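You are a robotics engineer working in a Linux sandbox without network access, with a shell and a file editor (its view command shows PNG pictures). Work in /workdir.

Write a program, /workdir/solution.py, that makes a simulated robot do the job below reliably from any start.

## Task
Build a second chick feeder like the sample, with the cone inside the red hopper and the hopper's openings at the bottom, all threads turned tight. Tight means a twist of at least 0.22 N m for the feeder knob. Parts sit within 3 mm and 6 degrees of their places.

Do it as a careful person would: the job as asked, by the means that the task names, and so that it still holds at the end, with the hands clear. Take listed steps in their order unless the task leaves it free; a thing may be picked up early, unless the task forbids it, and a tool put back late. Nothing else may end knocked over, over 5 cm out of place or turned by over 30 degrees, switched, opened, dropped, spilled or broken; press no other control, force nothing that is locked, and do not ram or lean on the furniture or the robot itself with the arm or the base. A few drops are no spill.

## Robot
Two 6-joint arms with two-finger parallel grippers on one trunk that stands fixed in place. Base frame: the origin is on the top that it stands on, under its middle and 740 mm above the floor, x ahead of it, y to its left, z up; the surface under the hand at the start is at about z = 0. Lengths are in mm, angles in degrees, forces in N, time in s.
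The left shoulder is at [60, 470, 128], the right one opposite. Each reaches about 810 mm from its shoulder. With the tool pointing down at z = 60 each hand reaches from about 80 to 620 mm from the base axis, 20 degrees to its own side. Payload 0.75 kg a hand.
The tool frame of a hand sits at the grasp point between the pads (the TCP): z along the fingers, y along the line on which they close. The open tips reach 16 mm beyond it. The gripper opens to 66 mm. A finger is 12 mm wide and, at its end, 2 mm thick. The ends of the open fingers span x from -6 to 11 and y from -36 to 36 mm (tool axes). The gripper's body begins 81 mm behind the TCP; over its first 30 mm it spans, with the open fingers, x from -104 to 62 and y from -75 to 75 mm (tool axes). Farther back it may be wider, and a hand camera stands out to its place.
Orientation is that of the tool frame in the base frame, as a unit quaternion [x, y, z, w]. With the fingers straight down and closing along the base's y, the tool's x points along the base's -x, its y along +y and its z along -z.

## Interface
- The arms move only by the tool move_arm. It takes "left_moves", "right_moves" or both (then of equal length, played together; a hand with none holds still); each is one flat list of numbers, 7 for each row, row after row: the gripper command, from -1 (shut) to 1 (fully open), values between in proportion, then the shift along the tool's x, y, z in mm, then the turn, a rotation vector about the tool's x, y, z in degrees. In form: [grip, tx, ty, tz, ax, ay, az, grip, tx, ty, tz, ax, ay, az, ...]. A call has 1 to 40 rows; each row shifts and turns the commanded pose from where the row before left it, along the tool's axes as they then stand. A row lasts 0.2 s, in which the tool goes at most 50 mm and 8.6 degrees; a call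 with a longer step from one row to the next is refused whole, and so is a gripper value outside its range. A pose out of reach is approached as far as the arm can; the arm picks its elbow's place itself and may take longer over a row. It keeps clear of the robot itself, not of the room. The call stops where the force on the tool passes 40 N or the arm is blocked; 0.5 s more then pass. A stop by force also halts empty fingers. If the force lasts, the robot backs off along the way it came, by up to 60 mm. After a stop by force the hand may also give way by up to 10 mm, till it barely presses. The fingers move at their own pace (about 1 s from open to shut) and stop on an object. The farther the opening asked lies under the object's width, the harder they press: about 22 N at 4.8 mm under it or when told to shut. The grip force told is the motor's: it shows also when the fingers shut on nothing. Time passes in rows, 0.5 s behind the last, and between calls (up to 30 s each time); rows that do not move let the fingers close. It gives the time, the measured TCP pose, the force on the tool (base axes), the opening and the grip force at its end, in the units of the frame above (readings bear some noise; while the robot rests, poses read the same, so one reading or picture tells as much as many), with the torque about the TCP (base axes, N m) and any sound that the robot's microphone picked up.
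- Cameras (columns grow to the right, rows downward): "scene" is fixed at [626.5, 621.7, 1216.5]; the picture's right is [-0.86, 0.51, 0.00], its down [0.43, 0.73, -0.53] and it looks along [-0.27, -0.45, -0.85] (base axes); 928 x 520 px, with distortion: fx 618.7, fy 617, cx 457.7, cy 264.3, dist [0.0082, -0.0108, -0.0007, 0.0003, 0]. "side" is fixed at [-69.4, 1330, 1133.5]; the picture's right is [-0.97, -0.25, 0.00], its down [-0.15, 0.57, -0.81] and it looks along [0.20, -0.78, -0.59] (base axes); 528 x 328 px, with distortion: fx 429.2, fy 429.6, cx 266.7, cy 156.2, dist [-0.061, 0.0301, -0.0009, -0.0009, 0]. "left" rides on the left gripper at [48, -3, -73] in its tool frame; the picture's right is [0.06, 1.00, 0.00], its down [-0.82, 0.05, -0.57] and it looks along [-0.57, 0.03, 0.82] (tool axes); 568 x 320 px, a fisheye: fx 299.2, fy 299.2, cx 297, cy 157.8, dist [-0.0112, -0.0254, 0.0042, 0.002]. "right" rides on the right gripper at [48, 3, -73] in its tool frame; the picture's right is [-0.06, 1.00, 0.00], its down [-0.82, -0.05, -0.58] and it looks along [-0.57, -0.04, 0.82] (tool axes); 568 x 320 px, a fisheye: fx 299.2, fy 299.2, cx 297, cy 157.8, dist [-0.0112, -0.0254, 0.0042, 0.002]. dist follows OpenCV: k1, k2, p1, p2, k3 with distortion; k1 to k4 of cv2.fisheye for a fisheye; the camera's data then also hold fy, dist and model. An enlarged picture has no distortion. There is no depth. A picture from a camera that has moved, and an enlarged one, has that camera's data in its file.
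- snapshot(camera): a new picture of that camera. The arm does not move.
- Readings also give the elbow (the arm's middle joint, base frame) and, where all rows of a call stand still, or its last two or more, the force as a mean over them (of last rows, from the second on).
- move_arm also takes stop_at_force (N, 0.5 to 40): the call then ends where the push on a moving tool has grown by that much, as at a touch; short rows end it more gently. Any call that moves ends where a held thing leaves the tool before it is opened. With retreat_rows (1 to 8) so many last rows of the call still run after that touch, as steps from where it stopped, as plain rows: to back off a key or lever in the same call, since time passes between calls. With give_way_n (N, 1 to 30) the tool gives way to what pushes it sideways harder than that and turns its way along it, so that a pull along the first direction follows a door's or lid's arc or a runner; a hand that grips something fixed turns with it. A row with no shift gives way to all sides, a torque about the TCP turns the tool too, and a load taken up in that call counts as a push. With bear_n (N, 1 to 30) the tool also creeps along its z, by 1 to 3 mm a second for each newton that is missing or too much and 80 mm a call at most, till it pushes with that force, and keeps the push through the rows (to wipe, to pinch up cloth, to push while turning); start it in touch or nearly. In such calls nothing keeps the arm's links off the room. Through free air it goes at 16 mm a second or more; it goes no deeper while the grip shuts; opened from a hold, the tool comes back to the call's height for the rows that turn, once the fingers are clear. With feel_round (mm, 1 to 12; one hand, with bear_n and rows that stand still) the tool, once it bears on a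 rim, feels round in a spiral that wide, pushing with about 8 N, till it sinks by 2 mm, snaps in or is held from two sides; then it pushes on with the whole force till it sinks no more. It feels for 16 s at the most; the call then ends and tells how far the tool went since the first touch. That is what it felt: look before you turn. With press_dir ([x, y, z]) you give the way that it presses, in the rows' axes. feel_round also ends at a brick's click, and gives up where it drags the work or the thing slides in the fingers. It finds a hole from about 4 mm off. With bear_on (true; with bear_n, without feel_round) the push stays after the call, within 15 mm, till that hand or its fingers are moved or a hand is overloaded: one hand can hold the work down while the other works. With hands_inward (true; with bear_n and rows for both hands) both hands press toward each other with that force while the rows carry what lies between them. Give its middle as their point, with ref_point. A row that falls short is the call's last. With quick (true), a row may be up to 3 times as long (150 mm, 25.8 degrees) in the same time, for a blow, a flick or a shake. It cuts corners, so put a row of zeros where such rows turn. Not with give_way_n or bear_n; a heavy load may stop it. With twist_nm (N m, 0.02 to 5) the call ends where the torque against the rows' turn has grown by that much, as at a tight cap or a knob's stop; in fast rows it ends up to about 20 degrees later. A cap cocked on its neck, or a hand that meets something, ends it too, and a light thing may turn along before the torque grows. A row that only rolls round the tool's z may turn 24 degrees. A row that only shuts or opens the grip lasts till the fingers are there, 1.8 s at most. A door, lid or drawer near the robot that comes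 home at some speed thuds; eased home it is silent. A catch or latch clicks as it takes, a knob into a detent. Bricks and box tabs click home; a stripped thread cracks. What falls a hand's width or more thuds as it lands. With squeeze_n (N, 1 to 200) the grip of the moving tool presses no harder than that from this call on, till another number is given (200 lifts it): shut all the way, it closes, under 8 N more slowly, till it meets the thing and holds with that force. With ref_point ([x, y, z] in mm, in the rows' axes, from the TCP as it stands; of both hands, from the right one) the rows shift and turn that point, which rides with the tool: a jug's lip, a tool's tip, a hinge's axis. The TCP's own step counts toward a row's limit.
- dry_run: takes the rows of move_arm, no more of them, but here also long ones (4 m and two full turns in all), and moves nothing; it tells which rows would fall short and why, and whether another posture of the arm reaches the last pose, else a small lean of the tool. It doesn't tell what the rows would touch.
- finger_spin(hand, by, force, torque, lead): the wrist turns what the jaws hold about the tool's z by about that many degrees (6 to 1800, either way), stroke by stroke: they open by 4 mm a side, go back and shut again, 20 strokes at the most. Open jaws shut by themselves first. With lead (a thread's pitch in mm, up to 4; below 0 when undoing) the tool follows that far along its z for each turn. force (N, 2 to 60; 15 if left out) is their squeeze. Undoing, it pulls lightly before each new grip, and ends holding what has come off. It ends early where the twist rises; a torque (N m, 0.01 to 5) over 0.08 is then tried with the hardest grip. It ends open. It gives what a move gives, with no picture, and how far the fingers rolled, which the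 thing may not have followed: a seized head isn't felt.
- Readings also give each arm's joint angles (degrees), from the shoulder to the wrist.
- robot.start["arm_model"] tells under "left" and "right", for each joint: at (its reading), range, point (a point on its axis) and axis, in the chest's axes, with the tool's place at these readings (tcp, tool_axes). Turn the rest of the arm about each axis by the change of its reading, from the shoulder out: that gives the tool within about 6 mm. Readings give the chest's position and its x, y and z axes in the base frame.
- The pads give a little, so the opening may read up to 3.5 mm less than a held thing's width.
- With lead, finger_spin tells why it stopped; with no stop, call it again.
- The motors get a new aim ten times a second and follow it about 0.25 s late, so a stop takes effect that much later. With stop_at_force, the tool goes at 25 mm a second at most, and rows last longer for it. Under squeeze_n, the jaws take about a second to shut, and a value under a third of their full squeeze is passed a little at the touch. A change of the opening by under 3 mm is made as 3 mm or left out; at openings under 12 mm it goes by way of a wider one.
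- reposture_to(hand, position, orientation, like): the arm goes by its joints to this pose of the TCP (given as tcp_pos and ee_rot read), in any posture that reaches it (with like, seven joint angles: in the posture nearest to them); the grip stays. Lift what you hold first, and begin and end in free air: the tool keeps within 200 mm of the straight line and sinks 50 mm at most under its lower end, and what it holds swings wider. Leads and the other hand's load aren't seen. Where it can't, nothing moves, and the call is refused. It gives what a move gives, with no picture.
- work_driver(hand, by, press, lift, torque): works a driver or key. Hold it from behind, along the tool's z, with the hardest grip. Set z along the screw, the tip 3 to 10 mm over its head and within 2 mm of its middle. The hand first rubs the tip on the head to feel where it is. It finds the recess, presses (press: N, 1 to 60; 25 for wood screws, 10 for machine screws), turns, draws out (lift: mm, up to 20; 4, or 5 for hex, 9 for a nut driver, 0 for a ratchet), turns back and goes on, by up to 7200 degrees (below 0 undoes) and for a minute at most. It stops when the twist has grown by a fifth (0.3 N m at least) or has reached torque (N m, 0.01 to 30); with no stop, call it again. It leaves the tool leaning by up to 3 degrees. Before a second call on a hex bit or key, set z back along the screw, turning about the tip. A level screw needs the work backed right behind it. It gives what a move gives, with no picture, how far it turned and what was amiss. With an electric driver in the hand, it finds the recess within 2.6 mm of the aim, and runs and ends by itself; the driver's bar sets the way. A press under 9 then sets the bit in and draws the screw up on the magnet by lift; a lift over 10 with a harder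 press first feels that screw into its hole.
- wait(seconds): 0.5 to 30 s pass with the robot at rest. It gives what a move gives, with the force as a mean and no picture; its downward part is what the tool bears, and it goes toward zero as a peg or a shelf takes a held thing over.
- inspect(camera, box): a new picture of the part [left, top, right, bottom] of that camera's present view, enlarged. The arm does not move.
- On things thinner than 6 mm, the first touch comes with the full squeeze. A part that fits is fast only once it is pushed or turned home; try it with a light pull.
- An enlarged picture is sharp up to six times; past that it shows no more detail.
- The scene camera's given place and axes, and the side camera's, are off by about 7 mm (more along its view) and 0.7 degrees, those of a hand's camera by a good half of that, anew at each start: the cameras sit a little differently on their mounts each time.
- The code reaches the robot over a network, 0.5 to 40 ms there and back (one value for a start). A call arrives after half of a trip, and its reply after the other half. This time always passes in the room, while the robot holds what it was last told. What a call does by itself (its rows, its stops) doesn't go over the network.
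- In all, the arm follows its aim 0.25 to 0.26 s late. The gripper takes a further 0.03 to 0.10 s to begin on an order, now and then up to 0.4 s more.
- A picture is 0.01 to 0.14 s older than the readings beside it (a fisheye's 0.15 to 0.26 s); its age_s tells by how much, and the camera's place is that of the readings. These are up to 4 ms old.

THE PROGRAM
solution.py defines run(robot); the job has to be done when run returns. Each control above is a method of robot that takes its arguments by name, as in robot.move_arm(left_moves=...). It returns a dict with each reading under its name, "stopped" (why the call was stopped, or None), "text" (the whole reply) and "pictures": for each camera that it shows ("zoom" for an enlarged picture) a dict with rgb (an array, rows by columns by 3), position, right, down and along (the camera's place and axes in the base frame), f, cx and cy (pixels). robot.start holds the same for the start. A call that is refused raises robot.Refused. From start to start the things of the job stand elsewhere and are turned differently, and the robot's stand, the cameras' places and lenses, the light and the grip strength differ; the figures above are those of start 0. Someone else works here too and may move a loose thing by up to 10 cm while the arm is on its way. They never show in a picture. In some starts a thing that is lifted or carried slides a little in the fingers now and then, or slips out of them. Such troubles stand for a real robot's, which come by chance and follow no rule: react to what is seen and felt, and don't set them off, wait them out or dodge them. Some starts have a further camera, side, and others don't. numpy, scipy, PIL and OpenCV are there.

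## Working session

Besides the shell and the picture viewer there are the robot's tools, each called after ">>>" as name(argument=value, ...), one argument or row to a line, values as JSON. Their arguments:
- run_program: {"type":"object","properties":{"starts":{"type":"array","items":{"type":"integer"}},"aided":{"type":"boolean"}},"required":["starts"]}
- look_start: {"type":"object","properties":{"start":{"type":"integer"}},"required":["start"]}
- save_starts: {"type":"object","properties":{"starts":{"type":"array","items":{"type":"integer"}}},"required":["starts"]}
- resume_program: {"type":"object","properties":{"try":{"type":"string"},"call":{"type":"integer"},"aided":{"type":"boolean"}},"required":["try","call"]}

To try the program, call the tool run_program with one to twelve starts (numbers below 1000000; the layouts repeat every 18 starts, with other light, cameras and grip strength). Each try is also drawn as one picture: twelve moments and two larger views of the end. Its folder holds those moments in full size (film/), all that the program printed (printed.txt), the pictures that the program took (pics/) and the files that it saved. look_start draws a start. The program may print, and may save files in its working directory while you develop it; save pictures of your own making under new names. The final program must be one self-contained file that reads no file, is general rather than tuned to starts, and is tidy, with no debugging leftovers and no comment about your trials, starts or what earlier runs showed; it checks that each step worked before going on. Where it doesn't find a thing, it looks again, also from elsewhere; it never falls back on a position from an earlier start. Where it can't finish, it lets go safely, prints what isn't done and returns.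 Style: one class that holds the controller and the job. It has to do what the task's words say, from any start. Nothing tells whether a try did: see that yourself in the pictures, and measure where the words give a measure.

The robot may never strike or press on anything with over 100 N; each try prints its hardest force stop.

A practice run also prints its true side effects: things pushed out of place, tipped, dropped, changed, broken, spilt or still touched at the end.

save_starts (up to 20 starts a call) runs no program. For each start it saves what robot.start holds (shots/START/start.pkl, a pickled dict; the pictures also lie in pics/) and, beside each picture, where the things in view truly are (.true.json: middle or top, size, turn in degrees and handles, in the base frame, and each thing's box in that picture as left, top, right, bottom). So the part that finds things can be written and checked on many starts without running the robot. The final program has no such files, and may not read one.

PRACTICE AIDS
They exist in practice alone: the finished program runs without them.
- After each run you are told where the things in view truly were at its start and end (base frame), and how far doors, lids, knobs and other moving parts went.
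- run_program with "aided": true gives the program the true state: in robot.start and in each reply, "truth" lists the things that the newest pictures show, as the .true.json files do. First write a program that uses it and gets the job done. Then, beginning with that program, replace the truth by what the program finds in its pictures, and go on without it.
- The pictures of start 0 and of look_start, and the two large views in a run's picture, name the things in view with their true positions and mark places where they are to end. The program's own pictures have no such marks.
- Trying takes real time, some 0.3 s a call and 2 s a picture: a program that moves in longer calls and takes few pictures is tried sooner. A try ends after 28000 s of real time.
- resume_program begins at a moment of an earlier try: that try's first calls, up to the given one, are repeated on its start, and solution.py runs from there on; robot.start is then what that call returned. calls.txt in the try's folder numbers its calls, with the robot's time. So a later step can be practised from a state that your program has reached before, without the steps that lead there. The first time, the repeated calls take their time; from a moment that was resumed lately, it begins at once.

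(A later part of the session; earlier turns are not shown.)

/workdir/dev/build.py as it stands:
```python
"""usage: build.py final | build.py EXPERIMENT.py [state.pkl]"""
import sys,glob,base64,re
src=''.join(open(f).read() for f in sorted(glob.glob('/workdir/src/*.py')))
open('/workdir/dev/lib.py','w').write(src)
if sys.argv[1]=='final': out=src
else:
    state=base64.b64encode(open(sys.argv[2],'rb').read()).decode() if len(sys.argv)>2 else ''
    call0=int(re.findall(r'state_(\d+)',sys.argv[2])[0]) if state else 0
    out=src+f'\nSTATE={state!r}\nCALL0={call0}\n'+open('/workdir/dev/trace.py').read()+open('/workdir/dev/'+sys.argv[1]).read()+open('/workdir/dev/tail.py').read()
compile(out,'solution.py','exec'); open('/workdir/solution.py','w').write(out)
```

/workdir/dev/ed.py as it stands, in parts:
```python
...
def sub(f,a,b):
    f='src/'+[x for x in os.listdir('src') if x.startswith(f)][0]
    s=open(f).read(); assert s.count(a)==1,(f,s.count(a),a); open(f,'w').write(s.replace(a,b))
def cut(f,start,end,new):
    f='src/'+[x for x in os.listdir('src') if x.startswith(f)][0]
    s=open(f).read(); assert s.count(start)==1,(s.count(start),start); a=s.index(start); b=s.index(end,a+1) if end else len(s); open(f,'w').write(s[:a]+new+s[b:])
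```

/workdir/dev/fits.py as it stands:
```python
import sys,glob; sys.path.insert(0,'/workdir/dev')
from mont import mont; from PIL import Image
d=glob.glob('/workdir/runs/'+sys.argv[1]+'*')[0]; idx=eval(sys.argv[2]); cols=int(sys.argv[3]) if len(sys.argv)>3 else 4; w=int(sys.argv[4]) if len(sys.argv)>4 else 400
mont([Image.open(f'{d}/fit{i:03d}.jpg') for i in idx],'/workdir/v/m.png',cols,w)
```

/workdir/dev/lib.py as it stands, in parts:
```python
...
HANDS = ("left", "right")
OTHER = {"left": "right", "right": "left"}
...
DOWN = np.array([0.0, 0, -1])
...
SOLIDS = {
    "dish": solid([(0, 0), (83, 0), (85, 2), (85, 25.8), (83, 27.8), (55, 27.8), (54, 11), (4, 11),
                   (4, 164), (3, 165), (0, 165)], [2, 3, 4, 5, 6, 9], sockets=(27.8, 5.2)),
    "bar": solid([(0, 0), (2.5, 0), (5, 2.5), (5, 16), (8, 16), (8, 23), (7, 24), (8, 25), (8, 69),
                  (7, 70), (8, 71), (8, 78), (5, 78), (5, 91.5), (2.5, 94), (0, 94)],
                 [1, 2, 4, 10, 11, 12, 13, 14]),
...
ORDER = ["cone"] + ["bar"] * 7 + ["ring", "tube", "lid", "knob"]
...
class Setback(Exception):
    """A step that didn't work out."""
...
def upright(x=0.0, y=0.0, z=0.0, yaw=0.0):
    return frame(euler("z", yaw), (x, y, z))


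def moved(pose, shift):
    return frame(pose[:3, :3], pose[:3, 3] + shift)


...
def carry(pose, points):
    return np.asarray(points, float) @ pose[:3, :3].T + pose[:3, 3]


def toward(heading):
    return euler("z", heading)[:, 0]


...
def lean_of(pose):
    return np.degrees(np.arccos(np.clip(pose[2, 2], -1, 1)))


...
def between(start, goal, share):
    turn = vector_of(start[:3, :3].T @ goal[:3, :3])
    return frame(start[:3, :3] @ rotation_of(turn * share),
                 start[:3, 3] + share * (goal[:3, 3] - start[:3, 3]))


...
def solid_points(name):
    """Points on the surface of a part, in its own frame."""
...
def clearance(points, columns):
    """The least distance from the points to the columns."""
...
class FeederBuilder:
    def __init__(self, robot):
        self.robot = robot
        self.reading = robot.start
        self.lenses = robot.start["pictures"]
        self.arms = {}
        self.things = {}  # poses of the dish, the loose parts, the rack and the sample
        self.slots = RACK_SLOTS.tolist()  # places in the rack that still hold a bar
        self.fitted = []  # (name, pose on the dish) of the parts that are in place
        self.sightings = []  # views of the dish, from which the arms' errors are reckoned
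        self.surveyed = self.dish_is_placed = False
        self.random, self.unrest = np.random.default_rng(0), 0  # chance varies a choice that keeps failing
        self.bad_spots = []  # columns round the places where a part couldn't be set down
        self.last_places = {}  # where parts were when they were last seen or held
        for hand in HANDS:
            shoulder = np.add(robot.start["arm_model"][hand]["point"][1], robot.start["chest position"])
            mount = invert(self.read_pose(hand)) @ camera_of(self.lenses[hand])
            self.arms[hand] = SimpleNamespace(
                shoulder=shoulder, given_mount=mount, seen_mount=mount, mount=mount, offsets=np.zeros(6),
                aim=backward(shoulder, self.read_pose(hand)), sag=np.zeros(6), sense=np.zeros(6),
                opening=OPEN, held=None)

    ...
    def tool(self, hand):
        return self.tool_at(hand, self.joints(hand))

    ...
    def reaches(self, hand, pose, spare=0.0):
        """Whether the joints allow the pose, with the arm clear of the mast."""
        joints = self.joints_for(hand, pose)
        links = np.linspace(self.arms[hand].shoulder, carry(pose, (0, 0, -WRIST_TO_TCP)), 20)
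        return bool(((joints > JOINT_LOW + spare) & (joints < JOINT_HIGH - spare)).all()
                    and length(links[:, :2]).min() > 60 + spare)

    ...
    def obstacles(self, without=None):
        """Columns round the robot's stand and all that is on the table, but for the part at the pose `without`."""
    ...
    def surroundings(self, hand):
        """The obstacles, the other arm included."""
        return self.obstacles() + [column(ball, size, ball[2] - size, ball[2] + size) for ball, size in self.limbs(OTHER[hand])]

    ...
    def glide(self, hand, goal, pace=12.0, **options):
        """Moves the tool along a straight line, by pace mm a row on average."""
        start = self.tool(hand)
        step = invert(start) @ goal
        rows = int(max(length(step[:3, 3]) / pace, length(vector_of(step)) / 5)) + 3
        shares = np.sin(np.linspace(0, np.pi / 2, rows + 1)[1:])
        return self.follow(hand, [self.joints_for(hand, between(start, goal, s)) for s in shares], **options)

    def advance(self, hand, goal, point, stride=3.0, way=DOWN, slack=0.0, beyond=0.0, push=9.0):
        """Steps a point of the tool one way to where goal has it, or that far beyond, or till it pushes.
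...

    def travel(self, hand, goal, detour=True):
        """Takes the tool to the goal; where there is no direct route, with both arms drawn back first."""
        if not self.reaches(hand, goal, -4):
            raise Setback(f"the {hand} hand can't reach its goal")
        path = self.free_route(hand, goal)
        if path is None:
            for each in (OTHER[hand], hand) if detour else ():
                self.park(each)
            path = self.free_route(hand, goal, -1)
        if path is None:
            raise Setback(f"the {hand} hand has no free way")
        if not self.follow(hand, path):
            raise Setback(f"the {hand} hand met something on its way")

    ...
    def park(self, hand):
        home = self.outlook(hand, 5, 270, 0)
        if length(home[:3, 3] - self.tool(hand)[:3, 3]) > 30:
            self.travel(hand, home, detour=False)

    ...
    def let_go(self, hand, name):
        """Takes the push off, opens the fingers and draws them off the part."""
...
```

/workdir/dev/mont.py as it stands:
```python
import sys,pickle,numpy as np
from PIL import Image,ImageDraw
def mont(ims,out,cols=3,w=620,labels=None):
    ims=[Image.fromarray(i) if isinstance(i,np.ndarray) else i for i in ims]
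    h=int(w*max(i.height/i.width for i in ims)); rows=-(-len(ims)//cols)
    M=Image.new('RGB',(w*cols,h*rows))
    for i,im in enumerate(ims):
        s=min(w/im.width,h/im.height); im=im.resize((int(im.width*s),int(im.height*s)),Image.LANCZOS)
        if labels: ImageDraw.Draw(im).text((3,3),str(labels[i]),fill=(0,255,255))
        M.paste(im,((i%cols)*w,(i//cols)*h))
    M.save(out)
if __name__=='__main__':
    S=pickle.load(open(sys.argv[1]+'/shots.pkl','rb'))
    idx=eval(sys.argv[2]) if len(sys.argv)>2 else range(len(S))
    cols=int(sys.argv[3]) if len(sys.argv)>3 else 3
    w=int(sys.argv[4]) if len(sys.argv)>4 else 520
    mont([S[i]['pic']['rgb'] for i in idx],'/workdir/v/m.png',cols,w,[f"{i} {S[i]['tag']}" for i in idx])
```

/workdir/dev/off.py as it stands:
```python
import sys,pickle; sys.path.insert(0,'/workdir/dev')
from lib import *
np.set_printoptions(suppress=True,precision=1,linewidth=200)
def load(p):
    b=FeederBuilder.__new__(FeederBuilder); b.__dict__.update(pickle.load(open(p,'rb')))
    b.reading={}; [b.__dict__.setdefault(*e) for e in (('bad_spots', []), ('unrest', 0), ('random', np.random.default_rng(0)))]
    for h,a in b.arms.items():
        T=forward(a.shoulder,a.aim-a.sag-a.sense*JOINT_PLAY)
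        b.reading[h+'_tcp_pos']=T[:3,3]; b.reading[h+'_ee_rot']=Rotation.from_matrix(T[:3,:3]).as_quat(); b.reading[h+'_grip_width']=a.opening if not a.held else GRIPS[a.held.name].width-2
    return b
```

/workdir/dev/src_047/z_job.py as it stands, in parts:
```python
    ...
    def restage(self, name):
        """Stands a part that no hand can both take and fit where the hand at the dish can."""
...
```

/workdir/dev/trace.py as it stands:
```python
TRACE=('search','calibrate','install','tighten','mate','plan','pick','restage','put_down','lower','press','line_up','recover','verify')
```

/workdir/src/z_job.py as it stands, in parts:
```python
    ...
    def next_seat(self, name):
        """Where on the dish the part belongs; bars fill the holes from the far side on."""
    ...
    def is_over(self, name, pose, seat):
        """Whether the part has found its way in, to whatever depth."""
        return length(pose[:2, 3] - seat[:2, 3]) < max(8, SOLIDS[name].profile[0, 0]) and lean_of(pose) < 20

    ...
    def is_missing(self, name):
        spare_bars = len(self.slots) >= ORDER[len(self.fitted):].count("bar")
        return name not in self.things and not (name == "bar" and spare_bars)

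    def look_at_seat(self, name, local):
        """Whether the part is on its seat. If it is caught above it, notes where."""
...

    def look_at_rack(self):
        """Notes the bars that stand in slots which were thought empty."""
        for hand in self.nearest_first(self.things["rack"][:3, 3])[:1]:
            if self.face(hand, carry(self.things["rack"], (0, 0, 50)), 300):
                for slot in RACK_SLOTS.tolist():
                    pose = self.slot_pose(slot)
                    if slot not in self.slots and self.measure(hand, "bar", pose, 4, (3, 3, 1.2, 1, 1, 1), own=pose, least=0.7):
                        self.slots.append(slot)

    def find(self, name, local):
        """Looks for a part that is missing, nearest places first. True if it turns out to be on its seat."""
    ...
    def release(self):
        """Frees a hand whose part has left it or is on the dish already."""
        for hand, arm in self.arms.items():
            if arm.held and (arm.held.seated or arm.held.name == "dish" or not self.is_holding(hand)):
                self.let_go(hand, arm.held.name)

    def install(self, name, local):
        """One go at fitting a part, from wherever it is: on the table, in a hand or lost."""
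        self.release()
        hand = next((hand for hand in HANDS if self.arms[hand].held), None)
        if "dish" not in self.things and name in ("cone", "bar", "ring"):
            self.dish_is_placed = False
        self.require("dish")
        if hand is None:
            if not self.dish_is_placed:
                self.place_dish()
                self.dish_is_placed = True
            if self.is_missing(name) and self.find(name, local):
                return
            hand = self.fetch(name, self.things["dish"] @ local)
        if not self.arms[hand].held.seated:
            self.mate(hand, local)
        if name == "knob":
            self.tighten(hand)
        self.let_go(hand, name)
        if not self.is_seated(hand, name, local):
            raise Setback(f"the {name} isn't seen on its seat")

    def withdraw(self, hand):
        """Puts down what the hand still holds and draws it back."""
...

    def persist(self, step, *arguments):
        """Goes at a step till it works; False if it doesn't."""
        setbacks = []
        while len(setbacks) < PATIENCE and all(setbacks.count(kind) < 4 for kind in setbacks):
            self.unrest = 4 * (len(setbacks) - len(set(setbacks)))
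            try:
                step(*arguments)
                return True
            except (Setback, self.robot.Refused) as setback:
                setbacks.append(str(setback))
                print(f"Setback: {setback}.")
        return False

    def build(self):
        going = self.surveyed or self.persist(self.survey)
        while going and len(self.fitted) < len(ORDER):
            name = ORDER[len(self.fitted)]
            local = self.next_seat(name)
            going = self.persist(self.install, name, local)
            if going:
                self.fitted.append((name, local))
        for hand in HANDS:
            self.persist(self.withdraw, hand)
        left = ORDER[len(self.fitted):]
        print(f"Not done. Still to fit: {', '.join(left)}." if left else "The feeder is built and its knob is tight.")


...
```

```bash
cd /workdir; grep -n -A14 "anyhow108\|anyhow147" runs/049_start11/log.txt | cut -c1-160 | head -50; python3 dev/fits.py 049_start11 "[112,113,147,148]" 2 500
```

```text
354:   anyhow108 lid 4s [206.  76.  27.] [270. 146.  34.] [198.  42.  28.]
355-   fit109 lid 0.64 n138 [203.9  80.7   9.3] yaw -23.6 lean 55.9 d [  5.7  -0.5 -11.1]
356-   fit110 lid 0.48 n236 [268.8 157.2  34.4] yaw 86.3 lean 94.8 d [-1.1  0.  -0.8]
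357-   fit111 lid 0.38 n165 [194.4  40.1  26.3] yaw 0.0 lean 59.0 d [ 6.5 -1.4  4.5]
358-   anyhow112 lid 5s [235.  71. 115.]
359-   fit113 lid 0.98 n260 [234.5  71.2 102.4] yaw -1.5 lean 0.3 d [-0.1  0.2 -0.6]
360-   anyhow114 lid 4s [238. 259.  32.]
361-   fit115 lid 0.46 n153 [226.7 261.5  29.1] yaw -0.7 lean 69.3 d [-0.1  2.3  1.4]
362-   fit116 lid 0.19 n159 [ 666.7 -166.    -0. ] yaw 150.8 lean 0.2 d [-3.5  9.1 -0. ]
363-   fit117 lid 0.21 n171 [ 602.1 -133.1   -0.4] yaw 151.1 lean 0.2 d [12.8 -5.9 -0.4]
364-[592 t966] find_fallen right  lid
365-   anyhow118 lid 4s [214.  16.  29.] [220.  87.  26.]
366-   fit119 lid 0.45 n105 [226.1  23.8  41.6] yaw 8.3 lean 95.6 d [ 1.2  4.8 11.8]
367-   fit120 lid 0.61 n126 [229.1  77.4  29.7] yaw -34.8 lean 98.2 d [ 0.9 -2.2  2.5]
368-   anyhow121 lid 5s
--
397:   anyhow147 lid 4s [232.  71. 116.]
398-   fit148 lid 0.88 n239 [233.3  70.  101.4] yaw -0.1 lean 0.2 d [ 1.1 -1.5 -2.8]
399-   anyhow149 lid 5s [250. 127.  28.] [219. 108.  28.] [229. 312.  23.]
400-   fit150 lid 0.37 n251 [249.7 109.8  41. ] yaw -95.3 lean 129.9 d [-1.2 -8.7  5.2]
401-   fit151 lid 0.36 n208 [223.2 108.3  43. ] yaw -71.4 lean 120.4 d [0.9 9.5 9.7]
402-   fit152 lid 0.58 n200 [231.5 311.7  31.9] yaw 1.3 lean 111.4 d [-8.2 -0.2  4.3]
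403-[632 t1183] find_fallen left  lid
404-   anyhow153 lid 2s
405-   anyhow154 lid 4s
406-[636 t1195] find_fallen right  lid
407-   anyhow155 lid 4s [223. -43.  34.] [248.   3.  21.] [306. 326.  17.]
408-   fit156 lid 0.34 n293 [230.7 -37.7  45.8] yaw 51.7 lean 134.4 d [ 1.6 -0.2  3.7]
409-   fit157 lid 0.55 n67 [244.1   1.3   9.1] yaw 40.1 lean 30.5 d [ 0.9  2.1 -2.1]
410-   fit158 lid 0.46 n78 [295.5 332.4  27.6] yaw 79.8 lean 31.0 d [-10.6  12.2  20.8]
411-   anyhow159 lid 4s [315. -48.  30.] [271. -54.  31.] [254. -28.  32.]
```

View /workdir/v/m.png

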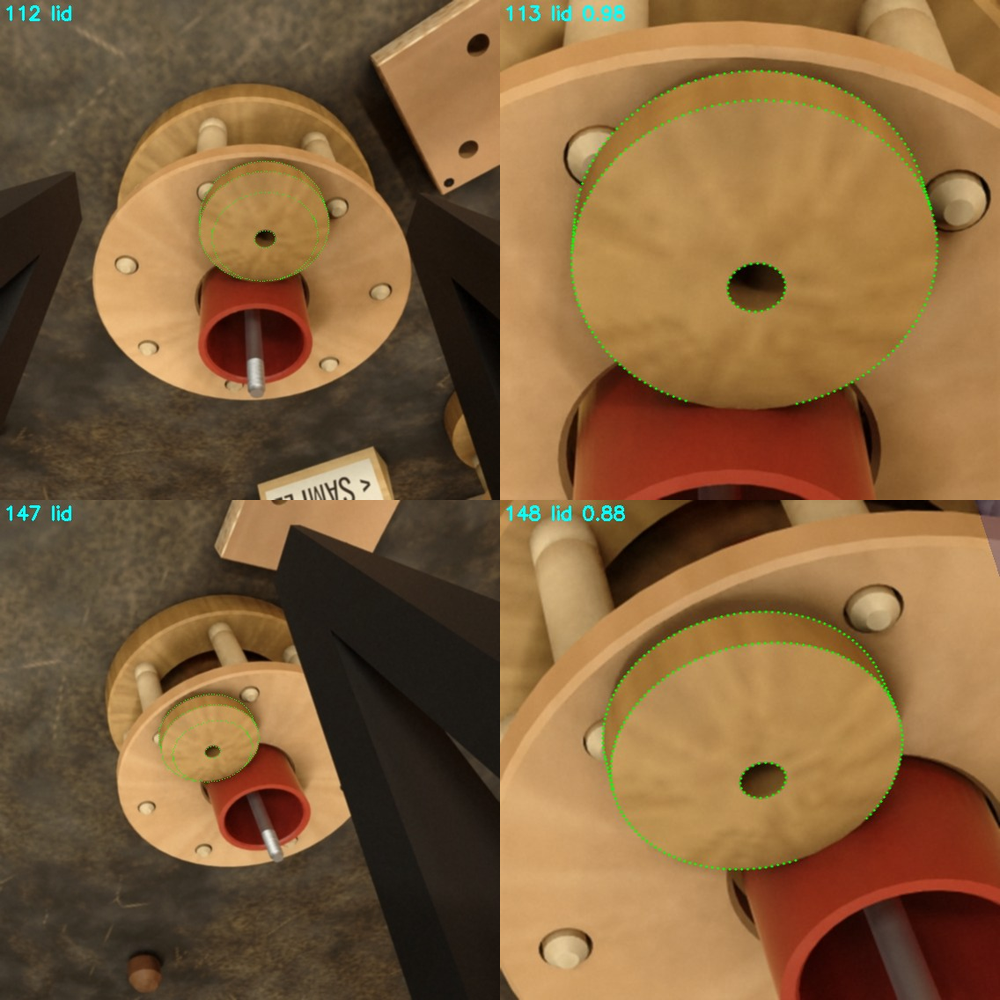

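```bash
cd /workdir; python3 dev/build.py final; cat > /tmp/t/q1.py <<'E'
import sys; sys.path.insert(0,'/workdir/dev')
from off import *
b=load('/workdir/runs/049_start11/state_681.pkl') 
print(b.things.keys())
b=load('/workdir/runs/049_start11/state_565.pkl')
print(b.things['dish'][:3,3])
for z in (102.4,101.4):
    pose=upright(234.5,71.2,z); name='lid'
    points, columns = carry(pose, solid_points(name)), b.obstacles()
    core = carry(pose, np.linspace((0, 0, 0), (0, 0, SOLIDS[name].height), 12))
    print(clearance(points,columns), clearance(core,[e for e in columns if e[4]>30]))
E
python3 /tmp/t/q1.py; grep -n "fit10[0-7] " runs/049_start11/log.txt | cut -c1-140
```

```text
dict_keys(['dish', 'rack', 'knob', 'sample'])
[278.9  37.6   1.1]
-2.079834816942112 -0.39660294331012835
-2.079834816942112 -1.3966029433101284
328:   fit100 lid 1.00 n232 [434.4 -20.1   0.3] yaw -133.7 lean 0.2 d [-1.1  1.4  2. ]
330:   fit101 lid 1.00 n234 [434.3 -19.6  -0. ] yaw -131.9 lean 0.2 d [-0.1  0.4 -0.3]
342:   fit102 bar+cone+dish+ring+tube 0.78 n813 [277.4  37.8   0.4] yaw 111.1 lean 0.3 d [-1.2  0.2 -0.7]
344:   fit103 lid 0.71 n256 [277.4  37.5 119. ] yaw 111.0 lean 2.1 d [-0.3 -0.2 -9.9]
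346:   fit104 lid 0.94 n192 [276.9  38.5 120.1] yaw 111.5 lean 1.9 d [ -0.9   0.9 -14.8]
347:   fit105 bar+cone+dish+ring+tube 0.69 n817 [276.7  37.7   0.9] yaw 110.9 lean 0.3 d [-0.7  0.4  0.5]
349:   fit106 lid 0.86 n233 [277.   37.4 118.9] yaw 111.0 lean 1.4 d [ -0.2  -0.5 -10.4]
351:   fit107 lid 0.94 n194 [275.8  35.2 121.4] yaw 110.8 lean 2.1 d [ -1.5  -2.6 -14. ]
```

```bash
cd /workdir/dev; cat ed.py; cp -r ../src src_049; cat > e21.py <<'E'
from ed import *
sub('d_', '''core = carry(pose, np.linspace((0, 0, 0), (0, 0, SOLIDS[name].height), 12))''',
    '''core = carry(pose, np.linspace((0, 0, 5), (0, 0, SOLIDS[name].height - 5), 12))''')
sub('c_', '''    def travel(self, hand, goal, detour=True):''', '''    def sidestep(self, hand):
        """Shifts the tool on the level, if that gives it more room to rise."""
        hull, columns, start = self.hull(hand), self.surroundings(hand), self.tool(hand)

        def room(pose):
            way = [between(start, pose, 0.5)] + [moved(pose, (0, 0, lift)) for lift in range(0, 160, 15)]
            return min(14, *(clearance(carry(each, hull), columns) for each in way))

        options = [moved(start, 35 * toward(angle)) for angle in range(0, 360, 30)]
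        best = max([start] + [pose for pose in options if self.reaches(hand, pose)], key=room)
        if best is not start:
            self.glide(hand, best, 5)

    def travel(self, hand, goal, detour=True):''')
sub('c_', '''        if path is None:
            for each in (OTHER[hand], hand) if detour else ():''', '''        if path is None:
            self.sidestep(hand)
            for each in (OTHER[hand], hand) if detour else ():''')
sub('c_', '''        self.surveyed = self.dish_is_placed = False
''', '''        self.surveyed = self.dish_is_placed = False
        self.bars_in_doubt = False  # a part has fallen, and may have knocked a bar out
''')
sub('z_', '''    def look_at_rack(self):''', '''    def bars_are_seated(self):
        """Looks at each fitted bar, with the ring out of the way; one that is gone counts as not fitted."""
        ring = self.things["ring"]
        if self.is_over("ring", ring, self.things["dish"]):
            return True
        if lean_of(ring) > 4 or ring[2, 3] > 5:
            self.restage("ring")
        self.fitted = [(name, local) for name, local in self.fitted if name != "bar" or self.look_at_seat(name, local)]
        self.bars_in_doubt = False
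        return ORDER[len(self.fitted)] == "ring"

    def look_at_rack(self):''')
sub('z_', '''                self.let_go(hand, arm.held.name)

    def install''', '''                self.bars_in_doubt = any(name == "bar" for name, _ in self.fitted)
                self.let_go(hand, arm.held.name)

    def install''')
sub('z_', '''            if self.is_missing(name) and self.find(name, local):
                return
''', '''            if self.is_missing(name) and self.find(name, local):
                return self.fitted.append((name, local))
            if name == "ring" and self.bars_in_doubt and not self.bars_are_seated():
                return
''')
sub('z_', '''            raise Setback(f"the {name} isn't seen on its seat")
''', '''            raise Setback(f"the {name} isn't seen on its seat")
        self.fitted.append((name, local))
''')
sub('z_', '''    def persist(self''', '''    def give_up(self, hand):
        """Lowers what the hand holds onto whatever is under it, lets it go and draws back."""
        held = self.arms[hand].held
        if held:
            goal = moved(self.tool(hand), carry(self.tool(hand), self.hull(hand))[:, 2].min() * DOWN)
            self.advance(hand, goal, held.pose[:3, 3], 8)
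            self.let_go(hand, held.name)
        self.park(hand)

    def persist(self''')
cut('z_', '''        while going and len(self.fitted) < len(ORDER):''', '''        left = ORDER[len(self.fitted):]''', '''        for _ in range(2 * len(ORDER)):
            if going and len(self.fitted) < len(ORDER):
                name = ORDER[len(self.fitted)]
                going = self.persist(self.install, name, self.next_seat(name))
        for hand in HANDS:
            if not self.persist(self.withdraw, hand):
                self.persist(self.give_up, hand)
''')
E
python3 e21.py; cd ..; tail -75 src/z_job.py; cat dev/x9.py | cut -c1-200; cat dev/x3.py | cut -c1-220; cat dev/mk9.py
```

```text
import os; os.chdir('/workdir')
def sub(f,a,b):
    f='src/'+[x for x in os.listdir('src') if x.startswith(f)][0]
    s=open(f).read(); assert s.count(a)==1,(f,s.count(a),a); open(f,'w').write(s.replace(a,b))
def cut(f,start,end,new):
    f='src/'+[x for x in os.listdir('src') if x.startswith(f)][0]
    s=open(f).read(); assert s.count(start)==1,(s.count(start),start); a=s.index(start); b=s.index(end,a+1) if end else len(s); open(f,'w').write(s[:a]+new+s[b:])
        for hand, arm in self.arms.items():
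            if arm.held and (arm.held.seated or arm.held.name == "dish" or not self.is_holding(hand)):
                self.bars_in_doubt = any(name == "bar" for name, _ in self.fitted)
                self.let_go(hand, arm.held.name)

    def install(self, name, local):
        """One go at fitting a part, from wherever it is: on the table, in a hand or lost."""
        self.release()
        hand = next((hand for hand in HANDS if self.arms[hand].held), None)
        if "dish" not in self.things and name in ("cone", "bar", "ring"):
            self.dish_is_placed = False
        self.require("dish")
        if hand is None:
            if not self.dish_is_placed:
                self.place_dish()
                self.dish_is_placed = True
            if self.is_missing(name) and self.find(name, local):
                return self.fitted.append((name, local))
            if name == "ring" and self.bars_in_doubt and not self.bars_are_seated():
                return
            hand = self.fetch(name, self.things["dish"] @ local)
        if not self.arms[hand].held.seated:
            self.mate(hand, local)
        if name == "knob":
            self.tighten(hand)
        self.let_go(hand, name)
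        if not self.is_seated(hand, name, local):
            raise Setback(f"the {name} isn't seen on its seat")
        self.fitted.append((name, local))

    def withdraw(self, hand):
        """Puts down what the hand still holds and draws it back."""
        self.release()
        if self.arms[hand].held:
            self.require("dish")
            self.put_aside(hand)
        self.park(hand)

    def give_up(self, hand):
        """Lowers what the hand holds onto whatever is under it, lets it go and draws back."""
        held = self.arms[hand].held
        if held:
            goal = moved(self.tool(hand), carry(self.tool(hand), self.hull(hand))[:, 2].min() * DOWN)
            self.advance(hand, goal, held.pose[:3, 3], 8)
            self.let_go(hand, held.name)
        self.park(hand)

    def persist(self, step, *arguments):
        """Goes at a step till it works; False if it doesn't."""
        setbacks = []
        while len(setbacks) < PATIENCE and all(setbacks.count(kind) < 4 for kind in setbacks):
            self.unrest = 4 * (len(setbacks) - len(set(setbacks)))
            try:
                step(*arguments)
                return True
            except (Setback, self.robot.Refused) as setback:
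                setbacks.append(str(setback))
                print(f"Setback: {setback}.")
        return False

    def build(self):
        going = self.surveyed or self.persist(self.survey)
        for _ in range(2 * len(ORDER)):
            if going and len(self.fitted) < len(ORDER):
                name = ORDER[len(self.fitted)]
                going = self.persist(self.install, name, self.next_seat(name))
        for hand in HANDS:
            if not self.persist(self.withdraw, hand):
                self.persist(self.give_up, hand)
        left = ORDER[len(self.fitted):]
        print(f"Not done. Still to fit: {', '.join(left)}." if left else "The feeder is built and its knob is tight.")


def run(robot):
    FeederBuilder(robot).build()
TRACE=('search','calibrate','install','tighten','mate','plan','pick','confirm','lay_handy','put_aside','restage','put_down','advance','seat','find','look_at_seat','look_at_rack','find_fallen','is_seat
def instrument():
    f=FeederBuilder.roll
    def g(self,hand,angle,**k):
        r=f(self,hand,angle,**k)
        if self.arms[hand].held and self.arms[hand].held.name=='knob' and self.width(hand)<36: log('     roll',round(angle),'z',self.tool(hand)[2,3],'M',self.reading[hand+'_moment'][2],'F',self.push(h
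        return r
    FeederBuilder.roll=g
PLANS={(318.4, 271.0): {0: 54, 8: 44, 10: 45, 11: 52}, (321.7, 143.9): {0: 42, 8: 48, 10: 50, 11: 31}, (317.8, 153.3): {0: 25, 8: 33, 10: 33, 11: 51}, (285.2, 209.5): {0: 53, 8: 24, 10: 39, 11: 50}, (

def torture(b, plan):
    f=FeederBuilder.send
    def g(self,hand,aims,**k):
        a=self.arms[hand]; i=len(self.fitted)
        if i in plan and a.held and not a.opening and a.held.name!='dish' and not a.held.seated:
            if plan[i]>=len(aims): plan[i]-=len(aims)+1
            else:
                f(self,hand,aims[:max(plan.pop(i),0)+1],**k)
                log('   DROP',a.held.name,P(self.tool(hand)@a.held.pose))
                self.set_opening(hand,min(GRIPS[a.held.name].width+10,66)); self.set_opening(hand,0)
                log('   NOT DROPPED'); return False
        return f(self,hand,aims,**k)
    FeederBuilder.send=g
    t=FeederBuilder.tour
    def tour(self,near=None):
        for n,h in enumerate(t(self,near)):
            if near is not None and n>=12: raise RuntimeError('lost')
            yield h
    FeederBuilder.tour=tour
    p=FeederBuilder.persist
    def persist(self,step,*a):
        try: r=p(self,step,*a)
        except RuntimeError: r=False
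        if not r and a and a[0] in ('bar','cone'):
            log('   SKIP',a[0]); print('SKIP',a[0]); self.release()
            for arm in self.arms.values(): arm.held=None
            self.things.pop(a[0],None); return True
        return r
    FeederBuilder.persist=persist
def experiment(b):
    instrument()
    key=min(PLANS,key=lambda k:length(np.subtract(k,b.robot.start['left_tcp_pos'][:2])))
    plan=dict(PLANS[key]) if not STATE else {}
    log('plan',plan); torture(b,plan)
    b.build()
TRACE=('search','calibrate','install','tighten','mate','plan','pick','confirm','put_aside','restage','put_down','advance','seat','find','look_at_seat','look_at_rack','find_fallen','is_seated','watch','regrip','twist_home
def instrument():
    f=FeederBuilder.roll
    def g(self,hand,angle,**k):
        r=f(self,hand,angle,**k)
        if self.arms[hand].held and self.arms[hand].held.name=='knob' and self.width(hand)<36: log('     roll',round(angle),'z',self.tool(hand)[2,3],'M',self.reading[hand+'_moment'][2],'F',self.push(hand),'w',self.width(
        return r
    FeederBuilder.roll=g
def experiment(b):
    instrument()
    b.build()
"""mk9.py "{start:{index:rows}}" -> dev/x9.py"""
import sys,pickle
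plans=eval(sys.argv[1]); table={}
for s,p in plans.items():
    st=pickle.load(open(f'/workdir/shots/{s}/start.pkl','rb')); table[tuple(st['left_tcp_pos'][:2])]=p
src=open('/workdir/dev/x3.py').read().replace("'pick_fallen',","'pick_fallen','lay_handy',").split('def experiment')[0]
src+=f'PLANS={table!r}\n'+'''
def torture(b, plan):
    f=FeederBuilder.send
    def g(self,hand,aims,**k):
        a=self.arms[hand]; i=len(self.fitted)
        if i in plan and a.held and not a.opening and a.held.name!='dish' and not a.held.seated:
            if plan[i]>=len(aims): plan[i]-=len(aims)+1
            else:
                f(self,hand,aims[:max(plan.pop(i),0)+1],**k)
                log('   DROP',a.held.name,P(self.tool(hand)@a.held.pose))
                self.set_opening(hand,min(GRIPS[a.held.name].width+10,66)); self.set_opening(hand,0)
                log('   NOT DROPPED'); return False
        return f(self,hand,aims,**k)
    FeederBuilder.send=g
    t=FeederBuilder.tour
    def tour(self,near=None):
        for n,h in enumerate(t(self,near)):
            if near is not None and n>=12: raise RuntimeError('lost')
            yield h
    FeederBuilder.tour=tour
    p=FeederBuilder.persist
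    def persist(self,step,*a):
        try: r=p(self,step,*a)
        except RuntimeError: r=False
        if not r and a and a[0] in ('bar','cone'):
            log('   SKIP',a[0]); print('SKIP',a[0]); self.release()
            for arm in self.arms.values(): arm.held=None
            self.things.pop(a[0],None); return True
        return r
    FeederBuilder.persist=persist
def experiment(b):
    instrument()
    key=min(PLANS,key=lambda k:length(np.subtract(k,b.robot.start['left_tcp_pos'][:2])))
    plan=dict(PLANS[key]) if not STATE else {}
    log('plan',plan); torture(b,plan)
    b.build()
'''
open('/workdir/dev/x9.py','w').write(src)
```

```bash
cd /workdir; sed -i "s/self.things.pop(a\[0\],None); return True/self.things.pop(a[0],None); self.fitted.append((a[0],a[1])); return True/" dev/mk9.py; sed -i "s/TRACE=('search',/TRACE=('search','sidestep','bars_are_seated','give_up',/" dev/x3.py; cat dev/mc.py | cut -c1-240; cat dev/x10.py | cut -c1-200
```

```text
"""mc.py first count mode : kinematic mock of the whole job"""
import sys,pickle,json,time,io,contextlib,traceback,os
os.environ['OMP_NUM_THREADS']='1'; os.environ['OPENBLAS_NUM_THREADS']='1'
sys.path.insert(0,'/workdir/dev')
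from lib import *
np.set_printoptions(suppress=True,precision=1,linewidth=200)
N={'feeder dish':'dish','spreader cone':'cone','guard ring':'ring','hopper tube':'tube','hopper lid':'lid','feeder knob':'knob','sample feeder':'sample'}
def layout(k):
    seen={}; bars=set()
    for cam in ('scene','side','left','right'):
        p=f'/workdir/shots/{k}/pics/000_{cam}.true.json'
        if not os.path.exists(p): continue
        for t in json.load(open(p))['things']:
            if t['name'] in N: seen[N[t['name']]]=t['centre'][:2]
            if t['name']=='guard bar': bars.add(tuple(t['centre'][:2]))
    b=np.array(list(bars)); seen['rack']=[b[:,0].max()-28,(b[:,1].max()+b[:,1].min())/2]
    seen.setdefault('sample',[seen['rack'][0]+335,seen['rack'][1]-110])
    return seen
class R:
    class Refused(Exception): pass
class Mock(FeederBuilder):
    def __init__(s,k,rng,mode):
        r=R(); r.start=pickle.load(open(f'/workdir/shots/{k}/start.pkl','rb')); super().__init__(r)
        s.reading=dict(r.start); s.rng=rng; s.mode=mode; s.notes=[]; s.target=18
        for h in HANDS: s.reading[h+'_ft_force']=[0,0,0]; s.put(h,s.joints_for(h,s.outlook(h,5,270,0))); s.arms[h].aim=s.joints(h)
        s.world={n:upright(*(np.array(p)+rng.normal(0,4,2)),0,rng.uniform(0,360)*(n!='rack')) for n,p in layout(k).items()}
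        s.things={n:p.copy() for n,p in s.world.items()}; s.surveyed=True
        s.mover=rng.choice(['dish','dish','cone','ring','tube','lid','knob']) if 'm' in mode else None
        s.when=rng.integers(0,12) if s.mover=='dish' else ORDER.index(s.mover) if s.mover else -1
        s.drops=set(rng.choice([0,1,4,7,8,9,10,11],2,replace=False)) if 'd' in mode else set()
    def put(s,h,j):
        T=forward(s.arms[h].shoulder,j); s.reading[h+'_tcp_pos']=T[:3,3]; s.reading[h+'_ee_rot']=Rotation.from_matrix(T[:3,:3]).as_quat()
    def send(s,h,aims,**o):
        a=s.arms[h]; a.aim=aims[-1]; s.put(h,aims[-1]-a.sense*JOINT_PLAY-a.sag)
        s.reading[h+'_grip_width']=a.opening or s.target-1
        return True
    def free(s,name,pose,gap=1):
        cols=s.obstacles(s.things.get(name)); sg=s.world['sample'][:2,3]+(-10,-230)
        cols+=[column((sg[0],sg[1]+y),25,0,60) for y in (-45,0,45)]
        pts=carry(pose,solid_points(name)); return clearance(pts,cols)>gap and -20<pts[:,0].min() and pts[:,0].max()<690
    def travel(s,h,goal,detour=True):
        if s.mover and len(s.fitted)==s.when and s.mover in s.world:
            for _ in range(50):
                p=moved(s.world[s.mover],toward(s.rng.uniform(0,360))*s.rng.uniform(40,100))
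                if s.free(s.mover,p,8) and min(s.distance(x,p[:3,3]) for x in HANDS)<660: s.notes.append(f'moved {s.mover}@{s.when} {s.world[s.mover][:2,3]}->{p[:2,3]}'); s.world[s.mover]=p; break
            s.mover=None
        start=s.tool(h); super().travel(h,goal,detour); held=s.arms[h].held
        if held and len(s.fitted) in s.drops and not held.seated:
            s.drops.discard(len(s.fitted)); name=held.name; rests=[r for r in resting_poses(name) if round(lean_of(r)) in (0,90,108,125)]; rests+=rests[:1]*(len(rests)//4)*(name!='bar')
            for _ in range(300):
                rest=rests[s.rng.integers(len(rests))] if name!='bar' else rests[s.rng.integers(1,len(rests))]
                if name in('lid','knob') and s.rng.random()<0.3: rest=end_over_end(name)
                xy=start[:2,3]+s.rng.random()*(goal[:2,3]-start[:2,3])+s.rng.normal(0,50,2)
                p=upright(*xy,0,s.rng.uniform(0,360))@rest
                if s.free(name,p): break
            if 'a' in s.mode:
                goal=s.things[s.rng.choice(['dish','dish','dish','rack'])][:3,3]*(1,1,0)
                for _ in range(600):
                    way=(goal-carry(p,part_model(name).middle))*(1,1,0); q=moved(p,way/length(way))
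                    if not s.free(name,q,0.3): break
                    p=q
            s.world[name]=p; s.notes.append(f'dropped {name}@{len(s.fitted)} {carry(p,part_model(name).middle)} lean {lean_of(p):.0f} axis {p[:2,2]}')
            s.reading[h+'_grip_width']=0; raise Setback('slipped')
    def locate(s,h,name,pose):
        if name in s.things and name in s.world and length(carry(s.world[name],part_model(name).middle)-carry(pose,part_model(name).middle))>25:
            s.forget(name,pose); raise Setback(f'the {name} moved')
        return pose
    def pick(s,name,take,*a,**k):
        s.target=width_in(name,take.grip); super().pick(name,take,*a,**k)
        if name!='dish': s.world.pop(name,None)
    def put_down(s,h,place):
        n=s.arms[h].held.name; super().put_down(h,place); s.world[n]=s.things[n]; s.notes.append(f'put {n} {place[:2,3]}')
    def find(s,name,local):
        if name not in s.world: raise Setback('lost')
        s.things[name]=s.world[name].copy(); return False
    def require(s,name): s.things.setdefault(name,s.world[name].copy())
    def calibrate(s,*a,**k): pass
    def check_hold(s,h): pass
    def watch(s,h): return length(s.world['dish'][:2,3]-s.things['dish'][:2,3])<25
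    def is_seated(s,*a): return True
    def tighten(s,h):
        for r in (-150,150):
            j=s.joints(h).copy(); j[5]=r; room=clearance(carry(s.tool_at(h,j),HAND_BODY),s.obstacles())
            if room<3: s.notes.append(f'TIGHT ROOM {room:.0f}'); print('TIGHT ROOM')
if __name__=='__main__':
    first,count,mode=int(sys.argv[1]),int(sys.argv[2]),sys.argv[3]
    for seed in range(first,first+count):
        t=time.time(); b=Mock(seed%18,np.random.default_rng(seed),mode); out=io.StringIO()
        with contextlib.redirect_stdout(out):
            try: b.build()
            except Exception: print(traceback.format_exc()[-300:])
        L=[l for l in out.getvalue().strip().split('\n') if not l.endswith(('moved.','slipped.'))]
        ok=L[-1].startswith('The feeder')
        print(seed,'ok' if ok and len(L)==1 else 'meh' if ok else 'FAIL',f'{time.time()-t:.0f}s',*([] if ok and len(L)==1 else [list(dict.fromkeys(L)),b.notes,'dish',b.world['dish'][:2,3]]),flush=True)
TRACE=('search','calibrate','install','tighten','mate','plan','pick','pick_fallen','lay_handy','put_aside','restage','put_down','advance','seat','find','look_at_seat','look_at_rack','find_fallen','is_
def instrument():
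    f=FeederBuilder.roll
    def g(self,hand,angle,**k):
        r=f(self,hand,angle,**k)
        if self.arms[hand].held and self.arms[hand].held.name=='knob' and self.width(hand)<36: log('     roll',round(angle),'z',self.tool(hand)[2,3],'M',self.reading[hand+'_moment'][2],'F',self.push(h
        return r
    FeederBuilder.roll=g
PLANS={(310.8, 167.2): {}, (326.9, 131.2): {}, (394.8, 470.8): {}, (298.7, 188.9): {1: 12, 4: 48, 10: 30}, (380.9, 228.3): {0: 30, 3: 56, 9: 25}, (370.2, 192.0): {2: 30, 6: 40, 11: 25}, (288.1, 205.3)

def torture(b, plan):
    f=FeederBuilder.send
    def g(self,hand,aims,**k):
        a=self.arms[hand]; i=len(self.fitted)
        if i in plan and a.held and not a.opening and a.held.name!='dish' and not a.held.seated:
            if plan[i]>=len(aims): plan[i]-=len(aims)+1
            else:
                f(self,hand,aims[:max(plan.pop(i),0)+1],**k)
                log('   DROP',a.held.name,P(self.tool(hand)@a.held.pose))
                self.set_opening(hand,min(GRIPS[a.held.name].width+10,66)); self.set_opening(hand,0)
                log('   NOT DROPPED'); return False
        return f(self,hand,aims,**k)
    FeederBuilder.send=g
    t=FeederBuilder.tour
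    def tour(self,near=None):
        for n,h in enumerate(t(self,near)):
            if near is not None and n>=12: raise RuntimeError('lost')
            yield h
    FeederBuilder.tour=tour
    p=FeederBuilder.persist
    def persist(self,step,*a):
        try: r=p(self,step,*a)
        except RuntimeError: r=False
        if not r and a and a[0] in ('bar','cone'):
            log('   SKIP',a[0]); print('SKIP',a[0]); self.release()
            for arm in self.arms.values(): arm.held=None
            self.things.pop(a[0],None); return True
        return r
    FeederBuilder.persist=persist
def experiment(b):
    instrument()
    key=min(PLANS,key=lambda k:length(np.subtract(k,b.robot.start['left_tcp_pos'][:2])))
    plan=dict(PLANS[key]) if not STATE else {}
    log('plan',plan); torture(b,plan)
    b.build()

def experiment(b):
    instrument()
    name=ORDER[len(b.fitted)]
    log('result',b.persist(b.install,name,b.next_seat(name)))
```

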